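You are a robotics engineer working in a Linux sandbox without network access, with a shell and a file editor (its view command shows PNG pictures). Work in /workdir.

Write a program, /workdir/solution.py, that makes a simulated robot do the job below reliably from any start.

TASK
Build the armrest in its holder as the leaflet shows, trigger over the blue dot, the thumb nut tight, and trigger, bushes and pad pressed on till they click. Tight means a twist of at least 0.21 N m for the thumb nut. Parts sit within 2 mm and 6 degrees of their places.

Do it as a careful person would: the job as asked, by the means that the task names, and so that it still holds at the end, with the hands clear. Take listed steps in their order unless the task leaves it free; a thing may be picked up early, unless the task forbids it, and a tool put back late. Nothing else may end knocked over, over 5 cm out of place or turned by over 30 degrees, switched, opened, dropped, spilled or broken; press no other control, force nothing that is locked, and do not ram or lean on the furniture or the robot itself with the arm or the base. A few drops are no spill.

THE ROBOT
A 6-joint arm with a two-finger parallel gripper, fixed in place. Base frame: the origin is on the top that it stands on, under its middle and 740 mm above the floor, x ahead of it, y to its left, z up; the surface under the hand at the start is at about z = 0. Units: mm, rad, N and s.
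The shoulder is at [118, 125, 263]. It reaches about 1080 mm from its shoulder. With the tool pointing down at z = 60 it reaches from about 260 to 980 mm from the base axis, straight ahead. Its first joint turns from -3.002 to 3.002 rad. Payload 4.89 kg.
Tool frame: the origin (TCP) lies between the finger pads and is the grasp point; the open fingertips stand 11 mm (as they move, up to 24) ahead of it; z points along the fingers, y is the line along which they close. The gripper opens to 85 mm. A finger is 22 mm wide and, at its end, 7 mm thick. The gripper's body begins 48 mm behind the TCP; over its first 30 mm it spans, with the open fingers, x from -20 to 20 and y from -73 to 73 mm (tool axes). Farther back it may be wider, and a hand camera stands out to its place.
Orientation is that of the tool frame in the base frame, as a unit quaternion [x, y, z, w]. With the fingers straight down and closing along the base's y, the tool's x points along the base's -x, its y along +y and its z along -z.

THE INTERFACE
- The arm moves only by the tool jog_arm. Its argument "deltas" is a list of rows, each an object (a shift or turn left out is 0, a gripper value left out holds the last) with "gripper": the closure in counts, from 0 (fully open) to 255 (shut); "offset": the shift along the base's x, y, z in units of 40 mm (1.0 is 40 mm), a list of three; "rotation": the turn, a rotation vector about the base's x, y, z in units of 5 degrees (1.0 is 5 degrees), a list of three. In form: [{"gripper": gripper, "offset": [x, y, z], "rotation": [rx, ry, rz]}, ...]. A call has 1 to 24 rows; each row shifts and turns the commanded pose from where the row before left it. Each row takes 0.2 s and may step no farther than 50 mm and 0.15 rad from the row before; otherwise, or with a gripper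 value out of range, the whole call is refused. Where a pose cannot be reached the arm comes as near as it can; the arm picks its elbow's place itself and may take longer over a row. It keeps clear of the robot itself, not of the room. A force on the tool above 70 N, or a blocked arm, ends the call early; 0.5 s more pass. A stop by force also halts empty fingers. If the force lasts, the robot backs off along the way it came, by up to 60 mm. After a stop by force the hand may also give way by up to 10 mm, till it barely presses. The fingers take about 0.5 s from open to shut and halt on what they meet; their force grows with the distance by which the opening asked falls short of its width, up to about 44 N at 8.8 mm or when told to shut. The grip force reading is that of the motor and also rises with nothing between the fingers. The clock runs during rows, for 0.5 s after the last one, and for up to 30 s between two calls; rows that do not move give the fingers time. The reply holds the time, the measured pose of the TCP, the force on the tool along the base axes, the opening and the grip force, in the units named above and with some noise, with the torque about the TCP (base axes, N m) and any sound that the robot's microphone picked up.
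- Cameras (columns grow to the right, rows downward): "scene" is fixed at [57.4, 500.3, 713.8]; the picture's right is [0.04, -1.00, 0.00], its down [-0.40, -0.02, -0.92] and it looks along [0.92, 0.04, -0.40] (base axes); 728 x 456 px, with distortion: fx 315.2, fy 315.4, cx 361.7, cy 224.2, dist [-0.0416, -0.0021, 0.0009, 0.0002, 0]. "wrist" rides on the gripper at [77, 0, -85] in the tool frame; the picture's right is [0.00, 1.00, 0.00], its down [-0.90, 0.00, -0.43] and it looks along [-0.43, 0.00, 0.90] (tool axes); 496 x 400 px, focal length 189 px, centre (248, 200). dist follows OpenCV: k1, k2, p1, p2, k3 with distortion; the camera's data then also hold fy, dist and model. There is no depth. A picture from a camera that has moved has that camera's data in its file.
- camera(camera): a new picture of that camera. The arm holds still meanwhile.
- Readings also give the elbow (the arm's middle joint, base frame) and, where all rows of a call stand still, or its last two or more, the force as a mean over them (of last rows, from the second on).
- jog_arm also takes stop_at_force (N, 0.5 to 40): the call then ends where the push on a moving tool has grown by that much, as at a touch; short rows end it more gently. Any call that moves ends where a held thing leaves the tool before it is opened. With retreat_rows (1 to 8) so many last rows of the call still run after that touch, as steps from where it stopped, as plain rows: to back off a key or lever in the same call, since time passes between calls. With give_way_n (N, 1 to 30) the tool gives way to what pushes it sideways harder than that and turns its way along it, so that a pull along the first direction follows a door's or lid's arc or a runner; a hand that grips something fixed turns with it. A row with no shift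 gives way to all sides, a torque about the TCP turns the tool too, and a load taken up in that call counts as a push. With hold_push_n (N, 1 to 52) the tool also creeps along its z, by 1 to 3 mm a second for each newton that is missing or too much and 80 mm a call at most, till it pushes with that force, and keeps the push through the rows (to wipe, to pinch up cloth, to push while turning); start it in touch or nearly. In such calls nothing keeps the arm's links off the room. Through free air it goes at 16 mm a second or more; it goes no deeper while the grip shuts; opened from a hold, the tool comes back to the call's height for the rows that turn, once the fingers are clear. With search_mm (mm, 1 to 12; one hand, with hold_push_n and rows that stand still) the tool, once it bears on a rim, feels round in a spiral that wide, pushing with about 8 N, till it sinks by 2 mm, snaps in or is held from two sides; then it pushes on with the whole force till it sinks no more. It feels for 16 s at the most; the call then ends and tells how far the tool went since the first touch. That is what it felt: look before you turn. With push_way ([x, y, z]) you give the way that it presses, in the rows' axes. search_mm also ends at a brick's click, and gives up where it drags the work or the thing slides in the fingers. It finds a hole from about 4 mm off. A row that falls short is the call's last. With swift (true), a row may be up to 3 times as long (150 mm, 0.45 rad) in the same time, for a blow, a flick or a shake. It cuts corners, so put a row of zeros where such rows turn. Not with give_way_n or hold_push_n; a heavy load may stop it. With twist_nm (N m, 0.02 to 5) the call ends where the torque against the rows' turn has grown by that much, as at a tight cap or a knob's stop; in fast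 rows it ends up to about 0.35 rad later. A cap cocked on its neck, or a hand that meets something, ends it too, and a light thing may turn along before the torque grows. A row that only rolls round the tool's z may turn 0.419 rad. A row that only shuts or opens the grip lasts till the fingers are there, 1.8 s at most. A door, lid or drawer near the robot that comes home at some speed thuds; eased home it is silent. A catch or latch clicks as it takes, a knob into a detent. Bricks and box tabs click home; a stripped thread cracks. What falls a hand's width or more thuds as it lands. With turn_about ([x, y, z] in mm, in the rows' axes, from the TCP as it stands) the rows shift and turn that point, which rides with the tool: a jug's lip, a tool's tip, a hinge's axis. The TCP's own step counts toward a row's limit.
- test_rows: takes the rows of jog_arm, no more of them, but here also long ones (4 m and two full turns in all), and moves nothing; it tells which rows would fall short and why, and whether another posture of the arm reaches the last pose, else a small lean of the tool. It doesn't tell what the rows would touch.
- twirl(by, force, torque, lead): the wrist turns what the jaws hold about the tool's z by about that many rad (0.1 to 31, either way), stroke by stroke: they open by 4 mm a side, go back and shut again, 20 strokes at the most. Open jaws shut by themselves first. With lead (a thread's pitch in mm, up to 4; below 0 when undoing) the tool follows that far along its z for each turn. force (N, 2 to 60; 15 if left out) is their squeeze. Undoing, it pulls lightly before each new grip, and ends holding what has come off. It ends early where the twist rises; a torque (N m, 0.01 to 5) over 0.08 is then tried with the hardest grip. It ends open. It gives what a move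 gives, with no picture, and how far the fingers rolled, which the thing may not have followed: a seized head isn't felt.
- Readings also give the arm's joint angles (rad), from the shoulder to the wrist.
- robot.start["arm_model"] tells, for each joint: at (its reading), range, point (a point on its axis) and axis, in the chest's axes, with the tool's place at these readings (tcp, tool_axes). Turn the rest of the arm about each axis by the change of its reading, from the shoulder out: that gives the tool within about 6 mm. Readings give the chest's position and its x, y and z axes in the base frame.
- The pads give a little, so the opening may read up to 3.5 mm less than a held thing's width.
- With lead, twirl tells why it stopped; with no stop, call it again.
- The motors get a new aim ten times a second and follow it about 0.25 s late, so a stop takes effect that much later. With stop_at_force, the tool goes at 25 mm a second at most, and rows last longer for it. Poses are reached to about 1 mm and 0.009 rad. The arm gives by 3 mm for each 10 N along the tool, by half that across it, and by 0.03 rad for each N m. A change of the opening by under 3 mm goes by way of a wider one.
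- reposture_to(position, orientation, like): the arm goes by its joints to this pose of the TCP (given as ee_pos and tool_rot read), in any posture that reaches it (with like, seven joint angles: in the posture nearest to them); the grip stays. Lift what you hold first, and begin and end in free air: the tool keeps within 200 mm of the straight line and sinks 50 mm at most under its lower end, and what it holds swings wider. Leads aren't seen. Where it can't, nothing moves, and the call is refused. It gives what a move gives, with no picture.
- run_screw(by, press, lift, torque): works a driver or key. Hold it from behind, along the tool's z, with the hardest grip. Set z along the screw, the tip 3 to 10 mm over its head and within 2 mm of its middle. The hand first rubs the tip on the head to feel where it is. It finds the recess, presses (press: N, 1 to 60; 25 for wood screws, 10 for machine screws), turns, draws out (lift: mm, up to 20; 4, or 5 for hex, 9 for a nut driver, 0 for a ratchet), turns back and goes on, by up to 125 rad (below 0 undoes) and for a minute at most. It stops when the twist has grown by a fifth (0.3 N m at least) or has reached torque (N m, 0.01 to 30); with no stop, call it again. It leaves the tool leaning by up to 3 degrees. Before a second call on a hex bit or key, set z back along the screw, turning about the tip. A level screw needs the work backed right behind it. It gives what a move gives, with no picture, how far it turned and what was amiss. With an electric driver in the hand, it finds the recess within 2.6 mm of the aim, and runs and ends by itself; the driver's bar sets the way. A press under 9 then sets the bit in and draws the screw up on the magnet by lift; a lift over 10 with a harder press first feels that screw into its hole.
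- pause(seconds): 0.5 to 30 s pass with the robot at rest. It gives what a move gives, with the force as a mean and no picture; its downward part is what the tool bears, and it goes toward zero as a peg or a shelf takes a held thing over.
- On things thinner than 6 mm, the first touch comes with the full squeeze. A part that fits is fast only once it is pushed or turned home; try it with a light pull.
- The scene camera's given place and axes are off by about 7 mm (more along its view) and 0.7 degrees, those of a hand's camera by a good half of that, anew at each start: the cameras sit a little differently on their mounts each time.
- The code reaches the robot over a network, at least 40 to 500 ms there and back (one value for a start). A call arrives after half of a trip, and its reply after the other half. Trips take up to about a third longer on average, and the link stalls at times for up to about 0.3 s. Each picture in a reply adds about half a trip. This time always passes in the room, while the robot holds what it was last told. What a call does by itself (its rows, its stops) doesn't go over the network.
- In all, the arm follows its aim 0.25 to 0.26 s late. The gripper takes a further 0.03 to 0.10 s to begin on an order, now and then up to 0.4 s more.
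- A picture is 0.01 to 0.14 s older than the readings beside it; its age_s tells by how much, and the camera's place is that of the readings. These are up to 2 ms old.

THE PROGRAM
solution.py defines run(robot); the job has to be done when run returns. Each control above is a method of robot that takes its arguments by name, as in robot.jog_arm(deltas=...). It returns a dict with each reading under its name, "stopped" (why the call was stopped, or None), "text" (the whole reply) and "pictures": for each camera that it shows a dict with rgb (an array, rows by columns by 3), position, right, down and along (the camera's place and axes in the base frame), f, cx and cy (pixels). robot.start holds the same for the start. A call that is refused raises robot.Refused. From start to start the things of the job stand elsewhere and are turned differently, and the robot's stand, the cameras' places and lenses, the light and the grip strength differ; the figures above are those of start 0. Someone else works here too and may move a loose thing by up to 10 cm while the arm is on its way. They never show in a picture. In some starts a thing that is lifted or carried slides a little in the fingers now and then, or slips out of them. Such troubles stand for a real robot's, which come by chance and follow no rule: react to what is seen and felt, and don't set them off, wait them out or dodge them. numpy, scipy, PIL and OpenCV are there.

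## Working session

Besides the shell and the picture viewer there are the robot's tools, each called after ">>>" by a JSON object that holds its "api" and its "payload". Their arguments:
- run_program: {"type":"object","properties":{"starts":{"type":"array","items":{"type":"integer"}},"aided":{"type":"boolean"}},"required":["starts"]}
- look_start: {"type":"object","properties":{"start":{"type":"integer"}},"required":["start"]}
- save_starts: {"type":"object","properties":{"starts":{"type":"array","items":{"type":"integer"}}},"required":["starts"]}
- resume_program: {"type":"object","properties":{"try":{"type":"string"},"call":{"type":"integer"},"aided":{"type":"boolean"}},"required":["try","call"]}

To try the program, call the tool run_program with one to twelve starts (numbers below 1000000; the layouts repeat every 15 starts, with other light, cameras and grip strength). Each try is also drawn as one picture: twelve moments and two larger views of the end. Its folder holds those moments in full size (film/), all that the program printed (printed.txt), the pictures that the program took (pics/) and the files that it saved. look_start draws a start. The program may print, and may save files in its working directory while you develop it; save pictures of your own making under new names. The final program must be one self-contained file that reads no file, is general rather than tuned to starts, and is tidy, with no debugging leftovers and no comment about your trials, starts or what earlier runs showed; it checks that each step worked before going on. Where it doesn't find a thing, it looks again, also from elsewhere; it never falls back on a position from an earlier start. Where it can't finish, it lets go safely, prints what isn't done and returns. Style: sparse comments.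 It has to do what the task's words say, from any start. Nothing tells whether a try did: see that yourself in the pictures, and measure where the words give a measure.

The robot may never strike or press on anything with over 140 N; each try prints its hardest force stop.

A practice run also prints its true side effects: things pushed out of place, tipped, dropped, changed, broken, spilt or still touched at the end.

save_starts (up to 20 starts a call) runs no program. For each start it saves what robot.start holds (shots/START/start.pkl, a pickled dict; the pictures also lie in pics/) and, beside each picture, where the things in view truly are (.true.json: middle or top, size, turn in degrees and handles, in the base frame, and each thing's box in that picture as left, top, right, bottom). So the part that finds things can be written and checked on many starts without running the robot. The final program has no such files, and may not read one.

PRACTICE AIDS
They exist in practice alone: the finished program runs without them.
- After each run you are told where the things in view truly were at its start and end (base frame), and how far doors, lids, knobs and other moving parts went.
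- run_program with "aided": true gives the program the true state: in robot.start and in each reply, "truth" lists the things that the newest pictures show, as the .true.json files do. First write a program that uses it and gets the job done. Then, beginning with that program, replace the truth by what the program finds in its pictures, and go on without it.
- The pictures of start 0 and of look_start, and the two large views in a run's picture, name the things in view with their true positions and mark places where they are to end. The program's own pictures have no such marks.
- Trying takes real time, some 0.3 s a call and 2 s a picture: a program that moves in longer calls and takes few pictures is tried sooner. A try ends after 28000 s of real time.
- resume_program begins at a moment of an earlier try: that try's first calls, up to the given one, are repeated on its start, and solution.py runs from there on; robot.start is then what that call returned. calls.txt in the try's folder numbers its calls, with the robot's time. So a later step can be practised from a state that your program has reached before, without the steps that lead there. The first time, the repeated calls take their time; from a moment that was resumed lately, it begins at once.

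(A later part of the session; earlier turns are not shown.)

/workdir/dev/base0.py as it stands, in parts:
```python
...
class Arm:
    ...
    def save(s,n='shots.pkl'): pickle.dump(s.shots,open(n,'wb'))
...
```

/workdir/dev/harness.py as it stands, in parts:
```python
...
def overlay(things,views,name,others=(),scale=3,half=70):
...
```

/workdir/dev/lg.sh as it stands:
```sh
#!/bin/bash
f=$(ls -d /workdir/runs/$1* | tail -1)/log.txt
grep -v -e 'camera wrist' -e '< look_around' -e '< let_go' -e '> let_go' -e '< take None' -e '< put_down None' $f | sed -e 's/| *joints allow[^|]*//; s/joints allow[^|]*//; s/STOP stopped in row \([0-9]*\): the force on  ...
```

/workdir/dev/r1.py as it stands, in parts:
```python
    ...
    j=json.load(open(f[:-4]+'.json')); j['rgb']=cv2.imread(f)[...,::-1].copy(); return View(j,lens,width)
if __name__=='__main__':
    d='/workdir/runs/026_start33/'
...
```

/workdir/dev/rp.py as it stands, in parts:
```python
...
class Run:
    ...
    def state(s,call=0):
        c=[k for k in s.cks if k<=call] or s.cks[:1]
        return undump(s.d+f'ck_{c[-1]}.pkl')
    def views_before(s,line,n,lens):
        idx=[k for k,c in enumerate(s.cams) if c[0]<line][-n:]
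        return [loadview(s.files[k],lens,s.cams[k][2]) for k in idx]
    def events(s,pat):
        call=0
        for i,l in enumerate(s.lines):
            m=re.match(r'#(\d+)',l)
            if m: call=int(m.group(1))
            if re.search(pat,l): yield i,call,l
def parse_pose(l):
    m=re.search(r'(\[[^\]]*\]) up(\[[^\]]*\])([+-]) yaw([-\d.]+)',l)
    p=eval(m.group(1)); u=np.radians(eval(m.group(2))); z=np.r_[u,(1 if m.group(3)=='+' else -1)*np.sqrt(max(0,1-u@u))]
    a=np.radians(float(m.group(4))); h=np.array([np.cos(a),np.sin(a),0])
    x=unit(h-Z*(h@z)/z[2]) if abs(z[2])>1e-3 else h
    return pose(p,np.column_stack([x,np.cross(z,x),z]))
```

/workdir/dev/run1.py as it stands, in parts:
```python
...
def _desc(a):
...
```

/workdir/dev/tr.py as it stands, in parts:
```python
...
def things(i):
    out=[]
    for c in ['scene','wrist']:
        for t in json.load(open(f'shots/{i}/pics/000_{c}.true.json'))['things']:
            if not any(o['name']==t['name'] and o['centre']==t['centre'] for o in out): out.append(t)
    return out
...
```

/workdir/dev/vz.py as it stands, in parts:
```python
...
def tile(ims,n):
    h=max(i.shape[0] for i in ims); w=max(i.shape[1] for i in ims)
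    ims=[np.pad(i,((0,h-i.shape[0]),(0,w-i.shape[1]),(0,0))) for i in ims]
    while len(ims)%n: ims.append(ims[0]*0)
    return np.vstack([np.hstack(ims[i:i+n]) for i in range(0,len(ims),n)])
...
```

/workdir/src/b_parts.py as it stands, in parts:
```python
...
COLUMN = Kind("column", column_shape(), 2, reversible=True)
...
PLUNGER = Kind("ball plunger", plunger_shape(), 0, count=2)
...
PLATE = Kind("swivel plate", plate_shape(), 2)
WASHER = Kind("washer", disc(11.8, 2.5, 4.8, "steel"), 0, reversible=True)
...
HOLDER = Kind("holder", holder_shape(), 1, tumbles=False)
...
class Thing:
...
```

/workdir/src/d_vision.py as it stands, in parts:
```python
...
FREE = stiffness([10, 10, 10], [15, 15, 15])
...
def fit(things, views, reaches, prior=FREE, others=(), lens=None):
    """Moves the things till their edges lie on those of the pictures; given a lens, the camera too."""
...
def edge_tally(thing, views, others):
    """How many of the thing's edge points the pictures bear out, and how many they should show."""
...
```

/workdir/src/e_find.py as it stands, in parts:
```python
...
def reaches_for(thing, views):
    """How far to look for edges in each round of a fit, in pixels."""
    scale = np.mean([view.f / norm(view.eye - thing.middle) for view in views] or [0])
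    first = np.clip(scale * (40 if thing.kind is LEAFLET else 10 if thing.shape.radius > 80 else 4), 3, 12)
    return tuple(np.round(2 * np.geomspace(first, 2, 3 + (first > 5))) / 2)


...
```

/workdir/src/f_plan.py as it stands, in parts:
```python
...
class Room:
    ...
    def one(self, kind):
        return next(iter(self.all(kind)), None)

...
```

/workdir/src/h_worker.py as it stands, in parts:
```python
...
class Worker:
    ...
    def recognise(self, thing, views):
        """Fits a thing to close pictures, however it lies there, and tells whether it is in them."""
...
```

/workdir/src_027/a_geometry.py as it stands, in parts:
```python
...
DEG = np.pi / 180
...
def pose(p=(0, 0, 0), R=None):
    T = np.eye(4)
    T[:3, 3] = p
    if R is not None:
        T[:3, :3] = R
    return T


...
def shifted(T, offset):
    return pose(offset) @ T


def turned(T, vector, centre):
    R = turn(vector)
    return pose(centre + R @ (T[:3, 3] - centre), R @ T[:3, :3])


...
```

```bash
cd /workdir; dev/lg.sh 029_start62 200 | grep -A22 '^walls' | cut -c1-120; dev/lg.sh 029_start62 200 | awk '/checkpoint arm pad/{f=1} f' | grep -v -e '^#.*w85' -e '< height' -e '< follow' -e 'comes_free' -e '< study' -e '< lose' -e 'recover' -e '< plan_aside Plan' -e '< plan_build Plan'| cut -c1-175 | head -70; dev/lg.sh 029_start62 200 | grep 'arm pad' | head -20
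```

```text
walls [[ 0. 1. 0. 363.]
[ -1. 0. 0. 1463.]] lens [ 0.93 4.04 -9.72]
<parts board [548.92,27.63,0] yaw-170.9>
<sleeve board [1029.74,150.8,0] yaw177.4>
<leaflet [897.84,-231.21,0] yaw-178.9>
<carton [1251.11,-231.02,0] yaw-175.2>
<grease tin [369.45,-232.31,0] yaw101.3>
<arm pad [1077.76,292.81,7.93] up[0.3,5.9]+ yaw139.1>
<sleeve [891.01,139.62,11.05] up[-4.9,0]+ yaw21.9>
<holder [810.04,159.34,0] yaw0.0>
<swivel plate [790.1,-83.95,-0.2] yaw-173.1>
<column [870.3,70.64,10.4] up[-57.2,4]- yaw-94.0>
<glide ring [447.37,92.58,23.8] yaw90.5>
<pad bush [730.52,44.24,-0.49] up[-0.9,1.2]+ yaw102.6>
<pad bush [487.81,210.75,-0.2] yaw96.7>
<thumb nut [754.29,152.75,7.32] up[3,-0.2]+ yaw100.9>
<trigger [545.29,-54.99,11.7] yaw157.7>
<ball plunger [684,201.03,-0.3] yaw23.9>
<ball plunger [718.47,107.06,-0.3] yaw34.5>
<washer [637.63,46.96,23.8] yaw95.9>
< survey [4] cpu47
< find_dot None True <holder [810.04,159.34,0] yaw0.0>
#62 1r d=[0,0,0] g0 -> t160.8 p[733.5,138.2,45.4] F[-0.9,0.6,-0.3] w85.4 
==== checkpoint arm pad after call 721 cpu 170
> try_step seat(arm pad,0)
> study <arm pad [913.24,293.98,45.32] up[29.4,-49.1]- yaw31.7>
< recognise True <arm pad [1060,283.92,7.12] up[0.6,9.7]+ yaw168.7> support 0.86 cpu2
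< recognise True <arm pad [1060.15,283.54,8.18] up[1.1,12.1]+ yaw168.8> support 0.72 cpu1
< plan_build None 
> set_aside <arm pad [1060.15,283.54,8.18] up[1.1,12.1]+ yaw168.8> [2]
< plan_aside None cpu2
> clear_way <arm pad [1060.15,283.54,8.18] up[1.1,12.1]+ yaw168.8> [1060.4,286.6,22.3] function 0
< clear_way False 
> push <arm pad [1060.15,283.54,8.18] up[1.1,12.1]+ yaw168.8> None
< push False 
> clear_way <arm pad [1060.15,283.54,8.18] up[1.1,12.1]+ yaw168.8> [1060.4,286.6,22.3] function 0
< clear_way False 
> push <arm pad [1060.15,283.54,8.18] up[1.1,12.1]+ yaw168.8> None
< push False 
< set_aside False cpu5
! try_step SETBACK the hand cannot get at the arm pad
> try_step seat(arm pad,0)
> study <arm pad [1060.15,283.54,8.18] up[1.1,12.1]+ yaw168.8>
< recognise True <arm pad [1060.14,283.72,7.9] up[0.6,10.8]+ yaw168.6> support 0.85 cpu1
< plan_build None 
> set_aside <arm pad [1060.14,283.72,7.9] up[0.6,10.8]+ yaw168.6> [2]
< plan_aside None cpu2
> clear_way <arm pad [1060.14,283.72,7.9] up[0.6,10.8]+ yaw168.6> [1060.3,286.5,22.1] function 0
< clear_way False 
> push <arm pad [1060.14,283.72,7.9] up[0.6,10.8]+ yaw168.6> None
< push False 
> clear_way <arm pad [1060.14,283.72,7.9] up[0.6,10.8]+ yaw168.6> [1060.3,286.5,22.1] function 0
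< clear_way False 
> push <arm pad [1060.14,283.72,7.9] up[0.6,10.8]+ yaw168.6> None
< push False 
< set_aside False cpu4
! try_step SETBACK the hand cannot get at the arm pad
> try_step seat(arm pad,0)
> study <arm pad [1060.14,283.72,7.9] up[0.6,10.8]+ yaw168.6>
< recognise True <arm pad [1059.82,283.88,7.4] up[1,11.8]+ yaw168.6> support 0.86 cpu1
< plan_build None 
> set_aside <arm pad [1059.82,283.88,7.4] up[1,11.8]+ yaw168.6> [2]
< plan_aside None cpu2
> clear_way <arm pad [1059.82,283.88,7.4] up[1,11.8]+ yaw168.6> [1060.1,286.9,21.6] function 0
< clear_way False 
> push <arm pad [1059.82,283.88,7.4] up[1,11.8]+ yaw168.6> None
< push False 
> clear_way <arm pad [1059.82,283.88,7.4] up[1,11.8]+ yaw168.6> [1060.1,286.9,21.6] function 0
< clear_way False 
> push <arm pad [1059.82,283.88,7.4] up[1,11.8]+ yaw168.6> None
< push False 
< set_aside False cpu4
! try_step SETBACK the hand cannot get at the arm pad
> try_step seat(arm pad,0)
> study <arm pad [1059.82,283.88,7.4] up[1,11.8]+ yaw168.6>
< recognise True <arm pad [1060.05,283.29,8.27] up[1.1,12.2]+ yaw168.8> support 0.72 cpu1
< plan_build None 
> set_aside <arm pad [1060.05,283.29,8.27] up[1.1,12.2]+ yaw168.8> [2]
< plan_aside None cpu2
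> clear_way <arm pad [1060.05,283.29,8.27] up[1.1,12.2]+ yaw168.8> [1060.3,286.4,22.4] function 0
< clear_way False 
> push <arm pad [1060.05,283.29,8.27] up[1.1,12.2]+ yaw168.8> None
< push False 
> clear_way <arm pad [1060.05,283.29,8.27] up[1.1,12.2]+ yaw168.8> [1060.3,286.4,22.4] function 0
< clear_way False 
> push <arm pad [1060.05,283.29,8.27] up[1.1,12.2]+ yaw168.8> None
< push False 
< set_aside False cpu4
! try_step SETBACK the hand cannot get at the arm pad
> try_step seat(arm pad,0)
> study <arm pad [1060.05,283.29,8.27] up[1.1,12.2]+ yaw168.8>
< recognise True <arm pad [1060.19,283.91,7.9] up[0.6,10.6]+ yaw168.6> support 0.84 cpu1
< plan_build None 
<arm pad [1077.76,292.81,7.93] up[0.3,5.9]+ yaw139.1>
> set_aside <arm pad [1077.76,292.81,7.93] up[0.3,5.9]+ yaw139.1>
> study <arm pad [1077.76,292.81,7.93] up[0.3,5.9]+ yaw139.1>
< recognise True <arm pad [1077.26,292.86,7.8] up[0.8,6.5]+ yaw139.1> support 0.82 cpu1
> clear_way <arm pad [1077.26,292.86,7.8] up[0.8,6.5]+ yaw139.1> [1077.5,294.5,22.2] function 0
> push <arm pad [1077.26,292.86,7.8] up[0.8,6.5]+ yaw139.1> [[1047.69,357.79,44.05] up[38.9,11.3]- yaw-163.9,[932.42,324.43,48.05] up[38.9,11.3]- yaw-163.9]
==== checkpoint arm pad after call 721 cpu 170
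> try_step seat(arm pad,0)
> study <arm pad [913.24,293.98,45.32] up[29.4,-49.1]- yaw31.7>
< recognise True <arm pad [1060,283.92,7.12] up[0.6,9.7]+ yaw168.7> support 0.86 cpu2
< recognise True <arm pad [1060.15,283.54,8.18] up[1.1,12.1]+ yaw168.8> support 0.72 cpu1
> set_aside <arm pad [1060.15,283.54,8.18] up[1.1,12.1]+ yaw168.8> [2]
> clear_way <arm pad [1060.15,283.54,8.18] up[1.1,12.1]+ yaw168.8> [1060.4,286.6,22.3] function 0
> push <arm pad [1060.15,283.54,8.18] up[1.1,12.1]+ yaw168.8> None
> clear_way <arm pad [1060.15,283.54,8.18] up[1.1,12.1]+ yaw168.8> [1060.4,286.6,22.3] function 0
> push <arm pad [1060.15,283.54,8.18] up[1.1,12.1]+ yaw168.8> None
! try_step SETBACK the hand cannot get at the arm pad
> try_step seat(arm pad,0)
> study <arm pad [1060.15,283.54,8.18] up[1.1,12.1]+ yaw168.8>
< recognise True <arm pad [1060.14,283.72,7.9] up[0.6,10.8]+ yaw168.6> support 0.85 cpu1
```

```bash
cd /workdir; dev/lg.sh 029_start60 200 | awk '/checkpoint sleeve/{f=1} f' | grep -v -e '^#.*w85' -e '< height' -e '< follow' -e 'comes_free' -e '< study' -e '< lose' -e 'recover'| cut -c1-195 | head -50; dev/lg.sh 029_start62 200 | grep -A22 'push <arm pad \[1077' | cut -c1-180; cat src/c_arm.py | head -130
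```

```text
==== checkpoint sleeve after call 157 cpu 91
> try_step seat(sleeve,0)
> clear_site 
< plan_aside Plan(c18.4 w12 pt[0,0,8] tcp[23.8,0,6.6] lean28/15 open30.0/30.0 goal[303.93,466.21,6.33] up[53.8,-19.6]+ yaw160.0) cpu1
< plan_aside Plan(c18.7 w12 pt[0,0,8] tcp[23.8,0,6.6] lean28/15 open30.0/30.0 goal[303.93,466.21,6.33] up[53.8,-19.6]+ yaw160.0) cpu1
< plan_aside Plan(c0.0 w30 pt[0,0,8] tcp[0,0,27.3] lean0/0 open48.0/48.0 goal[430,464,0.3] yaw40.0) 
< plan_aside Plan(c0.0 w30 pt[0,0,8] tcp[0,0,27.3] lean0/0 open48.0/48.0 goal[310,464,0.3] yaw40.0) 
< plan_aside Plan(c0.0 w12 pt[0,0,8] tcp[0,0,28.6] lean0/0 open30.0/30.0 goal[460,434,0.2] yaw40.0) 
< plan_aside Plan(c0.0 w12 pt[0,0,8] tcp[0,0,28.6] lean0/0 open30.0/30.0 goal[460,434,0.2] yaw40.0) 
< plan_aside Plan(c2.5 w24 pt[0,0,1.25] tcp[0,0,24.3] lean0/0 open42.0/42.0 goal[310,464,0.3] yaw40.0) 
< plan_aside Plan(c2.5 w24 pt[0,0,1.25] tcp[0,0,24.3] lean0/0 open42.0/42.0 goal[310,464,0.3] yaw40.0) 
< plan_aside Plan(c0.4 w24 pt[0,0,39] tcp[0,0,59.3] lean0/0 open42.0/42.0 goal[460,434,0.2] yaw0.0) 
< plan_aside Plan(c0.4 w24 pt[0,0,39] tcp[0,0,59.3] lean0/0 open42.0/42.0 goal[460,434,0.2] yaw0.0) 
< plan_aside Plan(c0.1 w56 pt[0,0,14] tcp[0,0,24.6] lean0/0 open74.0/74.0 goal[520,344,0.5] yaw0.0) 
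< plan_aside Plan(c0.1 w56 pt[0,0,14] tcp[0,0,24.6] lean0/0 open74.0/74.0 goal[700,404,0.5] yaw0.0) 
< clear_site None cpu4
> study <sleeve [1121.98,52.45,12] yaw111.9>
< recognise True <sleeve [1121.51,52.33,12] yaw111.6> support 0.79 cpu1
< plan_build None 
> set_aside <sleeve [1121.51,52.33,12] yaw111.6> [2]
< plan_aside Plan(c9.3 w8 pt[0,0,102] tcp[0,12.8,114.8] lean45/45 open26.0/26.0 goal[396.78,398.42,0.5] yaw60.0) 
> take <sleeve [1121.51,52.33,12] yaw111.6> Plan(c9.3 w8 pt[0,0,102] tcp[0,12.8,114.8] lean45/45 open26.0/26.0 goal[396.78,398.42,0.5] yaw60.0) [2]
#163 1r d=[0,0,0] g176 -> t371.7 p[1086.9,39,151.8] F[0,0.5,-0.5] w26.6 
#165 2r d=[2.6,0.4,-3.8] g176 -> t373.0 p[1089.3,38.4,148.8] F[0.9,0.1,0.2] w26.6 
#166 6r d=[18.6,8.3,-20.6] g176 {'saf': 6} -> t374.8 p[1107.5,47.2,128.7] F[0.3,0.2,-0.8] w26.6 
#167 2r d=[1.7,0,-1.9] g176 -> t375.9 p[1109.5,46.9,127.6] F[-0.3,0.9,-0.2] w26.6 
#168 1r d=[-0.1,0.1,-0.4] g176 -> t376.8 p[1109.4,46.9,127.3] F[0.2,0.5,0.2] w26.6 
#169 1r d=[-0.1,0.1,-0.2] g176 -> t377.6 p[1109.4,46.8,127.3] F[0.3,0.1,-0.2] w26.6 
#170 1r d=[0,0,0] g255 -> t378.6 p[1109.8,47.2,126.8] F[-0.5,0.4,-0.5] w7.5 gf43.9 
#171 2r d=[0,0,0] g255 -> t379.7 p[1109.8,47.2,126.8] F[-0.4,0.9,0.1] w7.5 gf43.2 
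#172 4r d=[0,0,25] g255 {'saf': 20} -> t381.4 p[1109.6,46.8,150.5] F[-0.1,-0.7,-1.6] w7.5 gf43.9 
> put_down [396.78,398.42,0.5] yaw60.0
#173 24r d=[-143.8,255.7,5.7] g255 -> t387.3 p[1008.5,257.9,160.8] F[0,-1.5,0.6] w0.0 gf35.2 STOP stopped in row 24: the held thing left the tool; the commanded pose is | heard: thud
> lose <sleeve [1036.92,342.21,85.6] up[-10.4,-45.3]+ yaw14.4> [1046,303.2,130.8]
! put_down SETBACK the sleeve slipped out of the fingers
! set_aside SETBACK the sleeve slipped out of the fingers
! try_step SETBACK the sleeve slipped out of the fingers
> try_step seat(sleeve,0)
> seek sleeve
#174 2r d=[0,0,64.3] g255 -> t388.5 p[1008.8,258.5,225.6] F[0.9,-0.4,-0.3] w0.0 gf35.4 
< recognise True <sleeve [1204.33,184.78,16.61] up[13.9,-55.4]+ yaw14.0> support 0.62 cpu2
< seek <sleeve [1204.33,184.78,16.61] up[13.9,-55.4]+ yaw14.0> cpu6
> clear_site 
< plan_aside Plan(c18.8 w12 pt[0,0,8] tcp[23.8,0,6.6] lean28/15 open30.0/30.0 goal[303.93,466.21,6.33] up[53.8,-19.6]+ yaw160.0) cpu1
< plan_aside Plan(c18.6 w12 pt[0,0,8] tcp[23.8,0,6.6] lean28/15 open30.0/30.0 goal[305.05,468.15,6.33] up[43.9,-36.8]+ yaw140.0) cpu1
< plan_aside Plan(c0.0 w30 pt[0,0,8] tcp[0,0,27.3] lean0/0 open48.0/48.0 goal[430,464,0.3] yaw40.0) 
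< plan_aside Plan(c0.0 w30 pt[0,0,8] tcp[0,0,27.3] lean0/0 open48.0/48.0 goal[310,464,0.3] yaw40.0) 
< plan_aside Plan(c0.0 w12 pt[0,0,8] tcp[0,0,28.6] lean0/0 open30.0/30.0 goal[460,434,0.2] yaw40.0) 
< plan_aside Plan(c0.0 w12 pt[0,0,8] tcp[0,0,28.6] lean0/0 open30.0/30.0 goal[460,434,0.2] yaw40.0) 
< plan_aside Plan(c2.5 w24 pt[0,0,1.25] tcp[0,0,24.3] lean0/0 open42.0/42.0 goal[310,464,0.3] yaw40.0) 
> push <arm pad [1077.26,292.86,7.8] up[0.8,6.5]+ yaw139.1> [[1047.69,357.79,44.05] up[38.9,11.3]- yaw-163.9,[932.42,324.43,48.05] up[38.9,11.3]- yaw-163.9]
#118 1r d=[0,0,0] g255 -> t277.0 p[1052.5,225.9,74.9] F[0.1,0.8,0.8] w0.2 gf27.6 
#119 14r d=[-5.2,132.5,-10.8] g255 -> t280.9 p[1049.6,357.6,64.5] F[0.3,-0.3,-0.2] w0.2 gf27.3 
#120 7r d=[-2.3,0.8,-20.4] g255 {'saf': 2} -> t283.4 p[1045,359.6,43.8] F[0.8,0.2,-0.1] w0.2 gf27.2 STOPF7| 
#121 24r d=[-112.9,-34.6,4.3] g255 {'saf': 25} -> t289.0 p[932.7,324.7,48.3] F[0.1,0.1,-0.1] w0.2 gf27.1 
#122 4r d=[0,0,45] g255 {'saf': 8} -> t291.6 p[933.4,324.6,94.1] F[-0.4,-0.4,-0.1] w0.2 gf27.9 
< push True 
< set_aside True cpu4
< plan_aside Plan(c12.1 w56 pt[50,0,14] tcp[61.7,0,25.7] lean49/45 open74.0/74.0 goal[534,310,0.5] yaw0.0) 
< plan_aside Plan(c12.2 w56 pt[50,0,14] tcp[61.7,0,25.7] lean49/45 open74.0/74.0 goal[354,310,0.5] yaw160.0) 
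< clear_site None cpu18
> study <column [870.03,69.68,10.4] up[-57.2,3.9]+ yaw-93.9>
#123 1r d=[0,0,0] g0 -> t293.6 p[933.6,324.6,93.8] F[-1,0.3,1.1] w85.3 
#124 7r d=[-104.6,-250.3,-17.4] g0 -> t296.2 p[827.6,72,78.7] F[0.4,1,0.3] w85.3 
#126 15r d=[13.8,36.7,-17.9] g0 -> t300.5 p[842.8,110.3,59.1] F[0.7,0.2,-0.5] w85.3 
< recognise True <column [870.27,70.08,10.4] up[-57.2,4.1]+ yaw-94.1> support 0.62 cpu1
< study [2] cpu2
< plan_build Plan(c8.0 w46 pt[0,0,60] tcp[0,16.8,69.7] lean30/60 open64.0/64.0 goal[810.04,159.34,8] yaw0.0) 
> take <column [870.27,70.08,10.4] up[-57.2,4.1]+ yaw-94.1> Plan(c8.0 w46 pt[0,0,60] tcp[0,16.8,69.7] lean30/60 open64.0/64.0 goal[810.04,159.34,8] yaw0.0) [2]
#128 13r d=[-5.6,-37.3,-1.5] g0 -> t306.4 p[837.4,73.7,58.4] F[0.4,-0.4,0.3] w85.3 
#129 1r d=[0,0,0] g64 -> t307.7 p[836.8,73.3,57.4] F[0.7,0.2,0.7] w64.7 
#131 2r d=[-2.1,-0.2,-4] g64 -> t309.4 p[834.2,73.3,54.4] F[-0.2,0.5,-0.9] w64.7 
#132 6r d=[-13.4,0.8,-25.3] g64 {'saf': 6} -> t311.4 p[821.4,75.4,27.9] F[0,0,0.2] w64.7 


# ---------------------------------------------------------------- the arm and its hand

SHOULDER = np.array([60.0, 0.0, 263.0])
UPPER_ARM, FOREARM, SIDE_STEP, WRIST_LINK, HAND_LENGTH = 425.0, 392.0, 134.0, 100.0, 242.0
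JOINT_LOW = np.array([-2.3, -1.2, 0.13, -0.9, 0.35, -2.95])
JOINT_HIGH = np.array([2.3, 1.9, 2.84, 4.4, 2.79, 2.95])
DOWN = np.diag([-1.0, 1.0, -1.0])
CAMERA_MOUNT = pose([77, 0, -85], turn(Z * 90 * DEG) @ turn(-X * 25.5 * DEG))
OPENINGS = ([0, 60, 120, 170, 200, 215, 235, 255], [85.0, 65.2, 45.0, 27.9, 18.0, 13.1, 6.2, 0.0])
WIDE = 85.0


def spin(axis, angles):
    """Rotation matrices about one base axis, for an array of angles."""
    i, j = (axis + 1) % 3, (axis + 2) % 3
    R = np.zeros(np.shape(angles) + (3, 3))
    R[..., axis, axis] = 1
    R[..., i, i] = R[..., j, j] = np.cos(angles)
    R[..., j, i] = np.sin(angles)
    R[..., i, j] = -np.sin(angles)
    return R


def joints_for(T):
    """Joint angles for one or many tool poses, elbow up; NaN where out of reach."""
    R = T[..., :3, :3]
    w = T[..., :3, 3] - HAND_LENGTH * R[..., 2] - SHOULDER
    with np.errstate(invalid="ignore"):
        reach = np.sqrt(w[..., 0] ** 2 + w[..., 1] ** 2 - SIDE_STEP ** 2)
        pan = np.arctan2(w[..., 1], w[..., 0]) - np.arctan2(SIDE_STEP, reach)
        M = spin(2, -pan) @ R
        sway = np.arcsin(np.clip(-M[..., 1, 2], -1, 1))
        pitch = np.arctan2(-M[..., 0, 2], -M[..., 2, 2])
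        N = np.swapaxes(spin(1, pitch) @ spin(0, -sway) @ DOWN, -1, -2) @ M
        u, v = reach - WRIST_LINK * np.cos(pitch), w[..., 2] + WRIST_LINK * np.sin(pitch)
    elbow = np.arccos(np.clip((u * u + v * v - UPPER_ARM ** 2 - FOREARM ** 2) / (2 * UPPER_ARM * FOREARM), -1, 1))
    lift = np.arctan2(u, v) - np.arctan2(FOREARM * np.sin(elbow), UPPER_ARM + FOREARM * np.cos(elbow))
    return np.stack([pan, lift, elbow, lift + elbow - pitch, sway + np.pi / 2,
                     np.arctan2(N[..., 1, 0], N[..., 0, 0])], -1)


def allowed(q):
    pitch = q[..., 1] + q[..., 2] - q[..., 3]
    return ((q > JOINT_LOW) & (q < JOINT_HIGH)).all(-1) & (pitch > -1.6) & (pitch < 1.0)


def arm_chain(q):
    """The tool pose and the elbow, forearm end, wrist corner and wrist centre, for joint angles."""
    pan, lift, bend, wrist, sway, roll = np.moveaxis(q, -1, 0)
    pitch, zero = lift + bend - wrist, np.zeros_like(pan)
    elbow = UPPER_ARM * np.stack([np.sin(lift), zero, np.cos(lift)], -1)
    end = elbow + FOREARM * np.stack([np.sin(lift + bend), zero, np.cos(lift + bend)], -1)
    corner = end + SIDE_STEP * Y
    centre = corner + WRIST_LINK * np.stack([np.cos(pitch), zero, -np.sin(pitch)], -1)
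    base = spin(2, pan)
    places = np.stack([elbow, end, corner, centre], -2) @ np.swapaxes(base, -1, -2) + SHOULDER
    T = np.zeros(pan.shape + (4, 4))
    T[..., :3, :3] = base @ spin(1, pitch) @ spin(0, np.pi / 2 - sway) @ DOWN @ spin(2, roll)
    T[..., :3, 3] = places[..., 3, :] + HAND_LENGTH * T[..., :3, 2]
    T[..., 3, 3] = 1
    return T, places


def arm_balls(q):
    """Balls that cover the forearm and the wrist."""
    elbow, end, corner, centre = np.moveaxis(arm_chain(q)[1], -2, 0)
    centres = [elbow + (end - elbow) * t for t in np.linspace(0, 1, 9)]
    centres += [end + (corner - end) * t for t in (-0.15, 0.35, 0.7, 1.0)]
    centres += [corner + (centre - corner) * t for t in (-0.2, 0.5)] + [elbow + corner - end]
    return np.stack(centres, -2), np.array([66] + [50] * 8 + [52, 48, 48, 52] + [50, 48, 70], float)


def fingertip(width):
    """How far the fingertips stand ahead of the TCP."""
    return np.sqrt(57.5 ** 2 - (width / 2 - 5.7) ** 2) - 33.4


def finger_joints(width):
    """The inner knuckle, the outer knuckle and the driver's end of one finger, as (y, z)."""
    tip = fingertip(width)
    swing = np.arctan2(tip + 33.4, width / 2 - 5.7) - np.arctan2(44, 37)
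    driver = [30.6 + 31.5 * np.cos(swing) + 3.7 * np.sin(swing), -83.5 + 31.5 * np.sin(swing) - 3.7 * np.cos(swing)]
    return np.array([[width / 2 + 7.5, tip - 44.5], [width / 2 + 25.5, tip - 51], driver])


@functools.lru_cache(64)
def hand_balls(width):
    """Balls that cover the hand, in the tool frame, and a flag for those of the pads."""
    half, tip = width / 2, fingertip(width)
    inner, outer, driver = finger_joints(width)
    pad = [(x, half + y, tip, 0) for x in (-11, -5.5, 0, 5.5, 11) for y in (0, 7.5)]
    pad += [(x, half + 3.75, tip - z, 3.75) for x in (-7.4, -2.5, 2.5, 7.4) for z in (3.75, 9, 15, 21, 27, 34)]
    finger = [(x, half + y, tip - z, 4) for x in (-3.7, 3.7) for y, z in [(7.5, 8), (9, 15), (10, 23), (10.5, 32)]]
    for t in np.linspace(0, 1, 5):
        finger += [(x * (8 + 4.5 * min(1, 3 * t)), *(inner + t * ([13.2, -77.5] - inner)), 7) for x in (-1, 0, 1)]
        finger += [(x, *(outer + t * (driver - outer)), 7.5) for x in (-6.5, 6.5)]
    finger += [(0, *((inner + outer) / 2), 8), (0, *((driver + [30.6, -83.5]) / 2), 12)]
    body = [(x, y, -57, 9) for x in (-8, 8) for y in (-12, 0, 12)] + [(0, y, -76, 24) for y in (-14, 14)]
    body += [(0, 0, z, 41) for z in (-112, -135)] + [(0, 0, z, 44) for z in (-165, -195, -225, -255)]
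    body += [(83, 0, -95, 27), (55, 0, -112, 11)] + [(-41, y, z, 17) for y in (-14, 14) for z in (-86, -112)]
    one_side = np.array(pad + finger)
    balls = np.vstack([one_side, one_side * [1, -1, 1, 1], body])
    is_pad = np.arange(len(one_side)) < len(pad)
    return balls[:, :3], balls[:, 3], np.concatenate([is_pad, is_pad, np.zeros(len(body), bool)])


def hand_outlines(width):
    """Corner sets of the convex pieces of the hand that its camera sees."""
    half, tip = width / 2, fingertip(width)
    inner, outer, driver = finger_joints(width)

    def link(ends):
        return np.array([[s * x, y, z] for (cy, cz), x in ends for y, z in circle(6, cy, cz, 8) for s in (-1, 1)])

    pieces = [np.array(list(itertools.product((-11, 11), (half, half + 7.5), (tip - 37.5, tip)))),
              np.array([[x, half + y, tip - z] for x in (-7.5, 7.5) for y, z in [(7, 2), (11, 2), (15, 25), (7, 42)]]),
              link([(inner, 14), (inner + 0.25 * ([13.2, -77.5] - inner), 19.5), ((13.2, -77.5), 19.5)]),
              link([(outer, 13.5), (driver, 13.5)]), link([(inner, 8), (outer, 8), (driver, 8)])]
    body = np.array([[12, -18, -48], [12, 18, -48], [12, -32, -62], [12, 32, -62], [30, -35, -85], [30, 35, -85]])
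    return pieces + [p * [1, -1, 1] for p in pieces] + [body]


def counts_for(width):
    return int(round(np.interp(width, OPENINGS[1][::-1], OPENINGS[0][::-1])))


class Setback(Exception):
    """A step did not go as planned."""
```

```bash
cd /workdir; cp -r src src_029; sed -n 130,230p src/c_arm.py; sed -n 1,75p src/a_geometry.py; cat dev/ed.py dev/vz.py | head -60
```

```text
    """A step did not go as planned."""


class Arm:
    """Moves the robot and keeps its newest readings, in the frame of the hand camera's data."""

    def __init__(self, robot):
        self.robot = robot
        self.counts = 0
        self.offsets = []
        self.offset = np.zeros(3)
        self.clicks = 0
        self.note(robot.start)

    def note(self, reply):
        self.reply = reply
        self.tool = pose(reply["ee_pos"] + self.offset, Rotation.from_quat(reply["tool_rot"]).as_matrix())
        self.force, self.torque = np.array(reply.get("mean force", reply["ft_force"])), np.array(reply["torque"])
        self.width = reply["width"]
        self.stopped = reply["stopped"] or ("out of reach" if "out of reach" in reply["text"] else None)

    def call(self, control, **arguments):
        try:
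            reply = getattr(self.robot, control)(**arguments)
        except self.robot.Refused as refusal:
            raise Setback(f"{control} was refused: {refusal}") from refusal
        heard = reply["text"].partition("heard:")[2].partition("\n")[0]
        self.clicks += heard.count("snap") + heard.count("click")
        return reply

    @property
    def place(self):
        return self.tool[:3, 3]

    @property
    def joints(self):
        return joints_for(self.tool)

    def picture(self):
        picture = self.call("camera", camera="wrist")["pictures"]["wrist"]
        stated = np.array(picture["position"]) - self.tool[:3, :3] @ CAMERA_MOUNT[:3, 3]
        self.offsets.append(stated - self.reply["ee_pos"])
        self.offset = np.median(self.offsets, 0)
        self.tool[:3, 3] = self.reply["ee_pos"] + self.offset
        return picture

    def row(self, shift=(0, 0, 0), rotation=(0, 0, 0)):
        return {"gripper": self.counts, "offset": [float(v) / 40 for v in shift],
                "rotation": [float(v) / (5 * DEG) for v in rotation]}

    def rows_through(self, poses, step=45.0, angle=0.14):
        rows = []
        for a, b in zip([self.tool] + list(poses), poses):
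            shift, rotation = b[:3, 3] - a[:3, 3], turn_of(b[:3, :3] @ a[:3, :3].T)
            count = int(np.ceil(max(norm(shift) / step, norm(rotation) / angle, 1e-3)))
            rows += [self.row(shift / count, rotation / count)] * count
        return rows

    def run(self, rows, **options):
        """Runs the rows and tells whether all of them ran."""
        for i in range(0, len(rows), 24):
            self.note(self.call("jog_arm", deltas=rows[i:i + 24], **options))
            if self.stopped:
                return False
        return True

    def move(self, goal, step=45.0, rest=0, **options):
        return self.run(self.rows_through([goal], step) + [self.row()] * rest, **options)

    def shift(self, offset, step=45.0, rest=0, **options):
        return self.move(shifted(self.tool, offset), step, rest, **options)

    def rest(self, rows=3, **options):
        return self.run([self.row()] * rows, **options)

    def settle(self, goal):
        """Creeps up to a pose. Each move ends a little at random, so later steps are damped more."""
        for gain in (1.0, 0.5, 0.35):
            shift, rotation = goal[:3, 3] - self.place, turn_of(goal[:3, :3] @ self.tool[:3, :3].T)
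            gain = 1.0 if norm(shift) > 2.5 else gain
            self.move(turned(shifted(self.tool, gain * shift), gain * rotation, self.place + gain * shift), 10, gain == 1)

    def relax(self):
        """Gives way till nothing presses on the tool."""
        for _ in range(3):
            push = np.where(np.abs(self.force) > [1.5, 1.5, 2.5], self.force, 0) * [0.15, 0.15, 0.33]
            push[2] = max(push[2], 0)
            if not push.any():
                break
            self.run([self.row(push), self.row(), self.row()])

    def twirl(self, **options):
        self.note(self.call("twirl", **options))
        self.counts = counts_for(self.width)

    def open_to(self, width):
        self.counts = counts_for(width)
        self.rest(1)
"""Builds the armrest in its holder, from parts that lie about on the table.

The hand camera finds each part by its colour and fits a model of it to the edges in several
pictures. Grips and paths are planned against those models, and each part is felt into its place.
Units are mm, rad and N. A pose is a 4 x 4 matrix.
"""
import collections
import contextlib
import copy
import functools
import itertools

import cv2
import numpy as np
from scipy import ndimage
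from scipy.spatial import ConvexHull
from scipy.spatial.transform import Rotation

cv2.setNumThreads(1)
X, Y, Z = np.eye(3)
DEG = np.pi / 180
HALF_TURN = np.diag([-1.0, -1.0, 1.0, 1.0])


# ---------------------------------------------------------------- geometry

def norm(v):
    return np.linalg.norm(v, axis=-1)


def unit(v):
    v = np.asarray(v, float)
    return v / (norm(v)[..., None] + 1e-12)


def turn(vector):
    return cv2.Rodrigues(np.asarray(vector, float).reshape(3, 1))[0]


def turn_of(R):
    return Rotation.from_matrix(R).as_rotvec()


def turn_between(a, b):
    axis = np.cross(a, b)
    if norm(axis) < 1e-9:
        axis = 1e-9 * unit(np.cross(a, [0.3, 0.5, 0.8]))
    return turn(unit(axis * 1e9) * np.arctan2(norm(axis), np.dot(a, b)))


def angle_between(a, b):
    return np.arccos(np.clip(np.sum(unit(a) * unit(b), -1), -1, 1))


def pose(p=(0, 0, 0), R=None):
    T = np.eye(4)
    T[:3, 3] = p
    if R is not None:
        T[:3, :3] = R
    return T


def inverse(T):
    return pose(-T[:3, 3] @ T[:3, :3], T[:3, :3].T)


def apply(T, points):
    return np.asarray(points, float) @ T[:3, :3].T + T[:3, 3]


def shifted(T, offset):
    return pose(offset) @ T


def turned(T, vector, centre):
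def sub(f,a,b):
    s=open('/workdir/src/'+f).read(); assert s.count(a)==1,(f,a[:80],s.count(a)); open('/workdir/src/'+f,'w').write(s.replace(a,b))
def cut(f,a,b,new):
    """replace from the start of a up to the start of b (None: end of file)"""
    s=open('/workdir/src/'+f).read(); assert s.count(a)==1,(f,a[:80],s.count(a)); i=s.index(a); j=len(s) if b is None else s.index(b,i+1)
    open('/workdir/src/'+f,'w').write(s[:i]+new+s[j:])
import numpy as np,cv2,pickle
from scipy.spatial.transform import Rotation as Rot
def proj(c,P):
    q=(np.asarray(P)-np.array(c['position']))@np.array([c['right'],c['down'],c['along']]).T
    return np.stack([c['cx']+c['f']*q[...,0]/q[...,2],c['cy']+c['f']*q[...,1]/q[...,2]],-1)
def ortho(c,o,u,v,w,h,s):
    X,Y=np.meshgrid((np.arange(int(w*s))/s-w/2),(np.arange(int(h*s))/s-h/2))
    P=np.array(o)+X[...,None]*np.array(u)+Y[...,None]*np.array(v)
    m=proj(c,P).astype(np.float32)
    return cv2.remap(c['rgb'],m[...,0],m[...,1],cv2.INTER_CUBIC)
def save(n,im): cv2.imwrite('/workdir/v/'+n+'.png',np.ascontiguousarray(im[...,::-1]))
def tile(ims,n):
    h=max(i.shape[0] for i in ims); w=max(i.shape[1] for i in ims)
    ims=[np.pad(i,((0,h-i.shape[0]),(0,w-i.shape[1]),(0,0))) for i in ims]
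    while len(ims)%n: ims.append(ims[0]*0)
    return np.vstack([np.hstack(ims[i:i+n]) for i in range(0,len(ims),n)])
def up(im,s): return cv2.resize(im,None,fx=s,fy=s,interpolation=cv2.INTER_CUBIC)
```

```bash
cd /workdir; sed -n 75,200p src/a_geometry.py; cat dev/q13.py
```

```text
def turned(T, vector, centre):
    R = turn(vector)
    return pose(centre + R @ (T[:3, 3] - centre), R @ T[:3, :3])


def circle(radius, x=0.0, y=0.0, count=24):
    a = (np.arange(count) + 0.5) * 2 * np.pi / count
    return np.stack([x + radius * np.cos(a), y + radius * np.sin(a)], 1)


def rectangle(length, width, x=0.0, y=0.0, radius=0.0):
    steps = np.linspace(0, np.pi / 2, 4 if radius < 10 else 6) if radius else [0.0]
    return np.array([[x + sx * (length / 2 - radius) + radius * np.cos(a + k * np.pi / 2),
                      y + sy * (width / 2 - radius) + radius * np.sin(a + k * np.pi / 2)]
                     for k, (sx, sy) in enumerate([(1, 1), (-1, 1), (-1, -1), (1, -1)]) for a in steps])


def at_height(outline, z):
    return np.column_stack([outline, np.full(len(outline), float(z))])


class Solid:
    """A convex body."""

    def __init__(self, corners, colour=None):
        self.corners = np.asarray(corners, float)
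        self.colour = colour
        self.hull = ConvexHull(self.corners)
        equations = self.hull.equations
        self.planes = equations[np.unique(np.round(equations, 4) + 0.0, axis=0, return_index=True)[1]]
        self.middle = (self.corners.min(0) + self.corners.max(0)) / 2
        self.radius = norm(self.corners - self.middle).max()

    def edges(self):
        normals, found = self.hull.equations[:, :3], {}
        for i, (triangle, others) in enumerate(zip(self.hull.simplices, self.hull.neighbors)):
            for k, j in enumerate(others):
                if i < j and normals[i] @ normals[j] < 0.99999:
                    found[tuple(sorted(np.delete(triangle, k)))] = normals[i], normals[j]
        return [(self.corners[a], self.corners[b], *found[a, b]) for a, b in sorted(found)]

    def distance(self, points):
        return (points @ self.planes[:, :3].T + self.planes[:, 3]).max(-1)

    def hides(self, points, eye):
        """Whether the body stands between the eye and each point."""
        start = points @ self.planes[:, :3].T + self.planes[:, 3] + 0.15
        rate = (eye - points) @ self.planes[:, :3].T
        t = -start / np.where(np.abs(rate) < 1e-9, 1e-9, rate)
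        enter = np.where(rate <= -1e-9, t, 0).max(1)
        leave = np.where(rate > -1e-9, t, 1).min(1)
        return leave > np.maximum(enter, 0) + 1e-4


def prism(outline, bottom, top, colour=None):
    return Solid(np.vstack([at_height(outline, bottom), at_height(outline, top)]), colour)


def loft(levels, colour=None):
    return Solid(np.vstack([at_height(outline, z) for outline, z in levels]), colour)


def mark(outline, z, up=1):
    """A closed line on a level face, such as the rim of a hole."""
    return at_height(outline, z), Z * up


class Shape:
    """Convex bodies and marks, with points along all edges that may show in a picture."""

    def __init__(self, solids, marks=(), spacing=3.0):
        self.solids = solids
        self.corners = np.vstack([s.corners for s in solids])
        self.low, self.high = self.corners.min(0), self.corners.max(0)
        self.middle = (self.low + self.high) / 2
        self.radius = norm(self.corners - self.middle).max()
        edges = [edge for s in solids for edge in s.edges()]
        for line, normal in marks:
            ends = zip(line, np.roll(line, -1, 0)) if len(line) > 2 else [line]
            edges += [(a, b, normal, normal) for a, b in ends]
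        rows = []
        for a, b, n1, n2 in edges:
            count = max(1, int(round(norm(b - a) / spacing)))
            weight = min(1.0, norm(b - a) / count / spacing)
            rows += [[*(a + (b - a) * (i + 0.5) / count), *unit(b - a), *n1, *n2, weight] for i in range(count)]
        rows = np.array(rows)
        p, n1, n2 = rows[:, :3], rows[:, 6:9], rows[:, 9:12]
        square = np.abs(np.sum(n1 * n2, 1)) < 0.1
        seam = square & ~self.contains(p + 0.1 * (n1 + n2)) & (
            self.contains(p + 0.1 * (n1 - n2)) | self.contains(p + 0.1 * (n2 - n1)))
        self.keep = ~seam
        rows = rows[self.keep]
        self.points, self.tangents, self.n1, self.n2 = (rows[:, i:i + 3] for i in (0, 3, 6, 9))
        self.weights = rows[:, 12]
        cosine = np.sum(self.n1 * self.n2, 1)
        self.sharp = (cosine < 0.8) | (cosine > 0.99999)

    def distance(self, points):
        return np.min([s.distance(points) for s in self.solids], 0)

    def contains(self, points):
        return self.distance(points) < 0

    def hides(self, points, eye):
        hidden = np.zeros(len(points), bool)
        rays = points - eye
        for s in self.solids:
            t = np.clip(rays @ (s.middle - eye) / np.sum(rays * rays, 1), 0, 1)
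            near = ~hidden & (norm(eye + t[:, None] * rays - s.middle) < s.radius)
            if near.any():
                hidden[near] = s.hides(points[near], eye)
        return hidden

    def visible_edges(self, eye):
        """Indices of the edge points that the eye sees, and whether each is on an outline."""
        rays = eye - self.points
        front1, front2 = np.sum(rays * self.n1, 1) > 0, np.sum(rays * self.n2, 1) > 0
        index = np.flatnonzero((front1 != front2) | (self.sharp & front1))
        index = index[~self.hides(self.points[index], eye)]
        return index, (front1 != front2)[index]
from rp import *
import time
r=Run('027_start47'); w=r.state(100)
i0=[i for i,c,l in r.events('> seek sleeve')][0]; i1=[i for i,c,l in r.events('! seek')][0]
idx=[k for k,c in enumerate(r.cams) if i0<c[0]<i1]
V=[loadview(r.files[k],w.lens,r.cams[k][2]) for k in idx]
w.room.things.remove(w.room.one(SLEEVE))
ims=[]
for name,vs in [('first3',V[:3]),('next6',V[3:9]),('rest',V[9:23]),('last2',V[23:]),('two',V[:2])]:
    t0=time.time(); f=Finder(vs,w.room); t,m=f.search(SLEEVE) if len(vs)>2 else f.search(SLEEVE,np.array([880,80,40.]),140)
    print(name,S._desc(t),round(m,2),round(time.time()-t0,1),flush=True)
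    S.overlay([t],best_views(vs,t,2),'/tmp/o',w.room.things); ims.append(cv2.imread('/tmp/o.png')[...,::-1])
save('a',tile(ims,2))
```

```bash
cd /workdir/dev; cat > u2.py <<'E'
from rp import *
import time
def cases():
    r=Run('029_start48'); w=r.state(100); w.room.things=[t for t in w.room.things if t.kind is not COLUMN and not(t.kind in(PLATE,PLUNGER))]
    H=w.room.one(HOLDER).pose
    for i,c,l in list(r.events('< recognise False <column'))[:6]:
        yield 'col%d'%c,w,r.views_before(i,2,w.lens),COLUMN,parse_pose(l)
    r=Run('029_start49'); w=r.state(315); w.room.things.remove(w.room.one(WASHER))
    for i,c,l in list(r.events('< sits False <washer'))[:1]+list(r.events('< recognise.*<washer .823'))[:1]:
        yield 'wash%d'%c,w,r.views_before(i,2,w.lens),WASHER,pose([755.5,-389.3,154.2])
if __name__=='__main__':
  ims=[]
  for name,w,V,kind,T in cases():
    rng=np.random.default_rng(1); out=[]; t0=time.time()
    for _ in range(150):
        s,a=(6,8) if kind is COLUMN else (9,35)
        t=Thing(kind,T); t.pose=shifted(turned(T,rng.normal(0,a*DEG,3),t.middle),rng.normal(0,s,3))
        re_=reaches_for(t,V)
        fit([t],V,(1.5*re_[0],)+re_,FREE,w.room.things); f,n=edge_tally(t,V,w.room.things)
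        out.append((f-0.3*n,f/(n+8),t))
    out.sort(key=lambda e:-e[0])
    print(name,round(time.time()-t0,1),[(round(a),round(b,2)) for a,b,_ in out[:8]],S._desc(out[0][2]),flush=True)
    S.overlay([out[0][2]],V,'/tmp/o',w.room.things); ims.append(cv2.imread('/tmp/o.png')[...,::-1])
  save('a',tile(ims,2))
E
python3 u2.py
```

```text
col150 3.1 [(63, np.float64(0.45)), (62, np.float64(0.44)), (59, np.float64(0.44)), (55, np.float64(0.43)), (41, np.float64(0.39)), (40, np.float64(0.39)), (38, np.float64(0.38)), (36, np.float64(0.38))] <column [538.31, 117.83, 30.02] up[1.5, 3.5]+ yaw42.7>
col167 3.6 [(87, np.float64(0.51)), (81, np.float64(0.49)), (81, np.float64(0.49)), (76, np.float64(0.47)), (74, np.float64(0.47)), (68, np.float64(0.45)), (65, np.float64(0.47)), (56, np.float64(0.43))] <column [539.47, 122.88, 21.58] up[-3.7, -1.3]+ yaw39.3>
col199 3.4 [(114, np.float64(0.57)), (75, np.float64(0.48)), (67, np.float64(0.46)), (53, np.float64(0.43)), (41, np.float64(0.39)), (38, np.float64(0.38)), (35, np.float64(0.38)), (34, np.float64(0.38))] <column [530.29, 121.57, 29.39] up[5.1, 1.2]+ yaw-137.6>
col210 3.0 [(64, np.float64(0.46)), (58, np.float64(0.43)), (58, np.float64(0.43)), (48, np.float64(0.42)), (45, np.float64(0.41)), (42, np.float64(0.4)), (31, np.float64(0.37)), (29, np.float64(0.36))] <column [528.73, 122.05, 27.22] up[5.7, 1.7]+ yaw-143.2>
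col227 2.9 [(92, np.float64(0.51)), (85, np.float64(0.5)), (71, np.float64(0.46)), (67, np.float64(0.45)), (66, np.float64(0.44)), (65, np.float64(0.45)), (65, np.float64(0.45)), (62, np.float64(0.44))] <column [533.73, 119.71, 30.29] up[4.9, 2.9]+ yaw-135.5>
col259 4.5 [(88, np.float64(0.51)), (86, np.float64(0.5)), (74, np.float64(0.48)), (72, np.float64(0.47)), (66, np.float64(0.45)), (66, np.float64(0.46)), (60, np.float64(0.44)), (57, np.float64(0.44))] <column [538.11, 118.33, 30.19] up[1.4, 3.2]+ yaw-132.8>
wash347 2.4 [(20, np.float64(0.46)), (19, np.float64(0.45)), (12, np.float64(0.37)), (6, np.float64(0.35)), (5, np.float64(0.35)), (4, np.float64(0.34)), (4, np.float64(0.34)), (3, np.float64(0.31))] <washer [746.31, -381.48, 160.91] up[1.7, 5.2]+ yaw11.9>
wash351 2.4 [(22, np.float64(0.47)), (19, np.float64(0.45)), (18, np.float64(0.44)), (9, np.float64(0.36)), (9, np.float64(0.35)), (6, np.float64(0.36)), (4, np.float64(0.36)), (4, np.float64(0.39))] <washer [774.07, -378.13, 150.96] up[38.0, 38.0]+ yaw-33.9>
```

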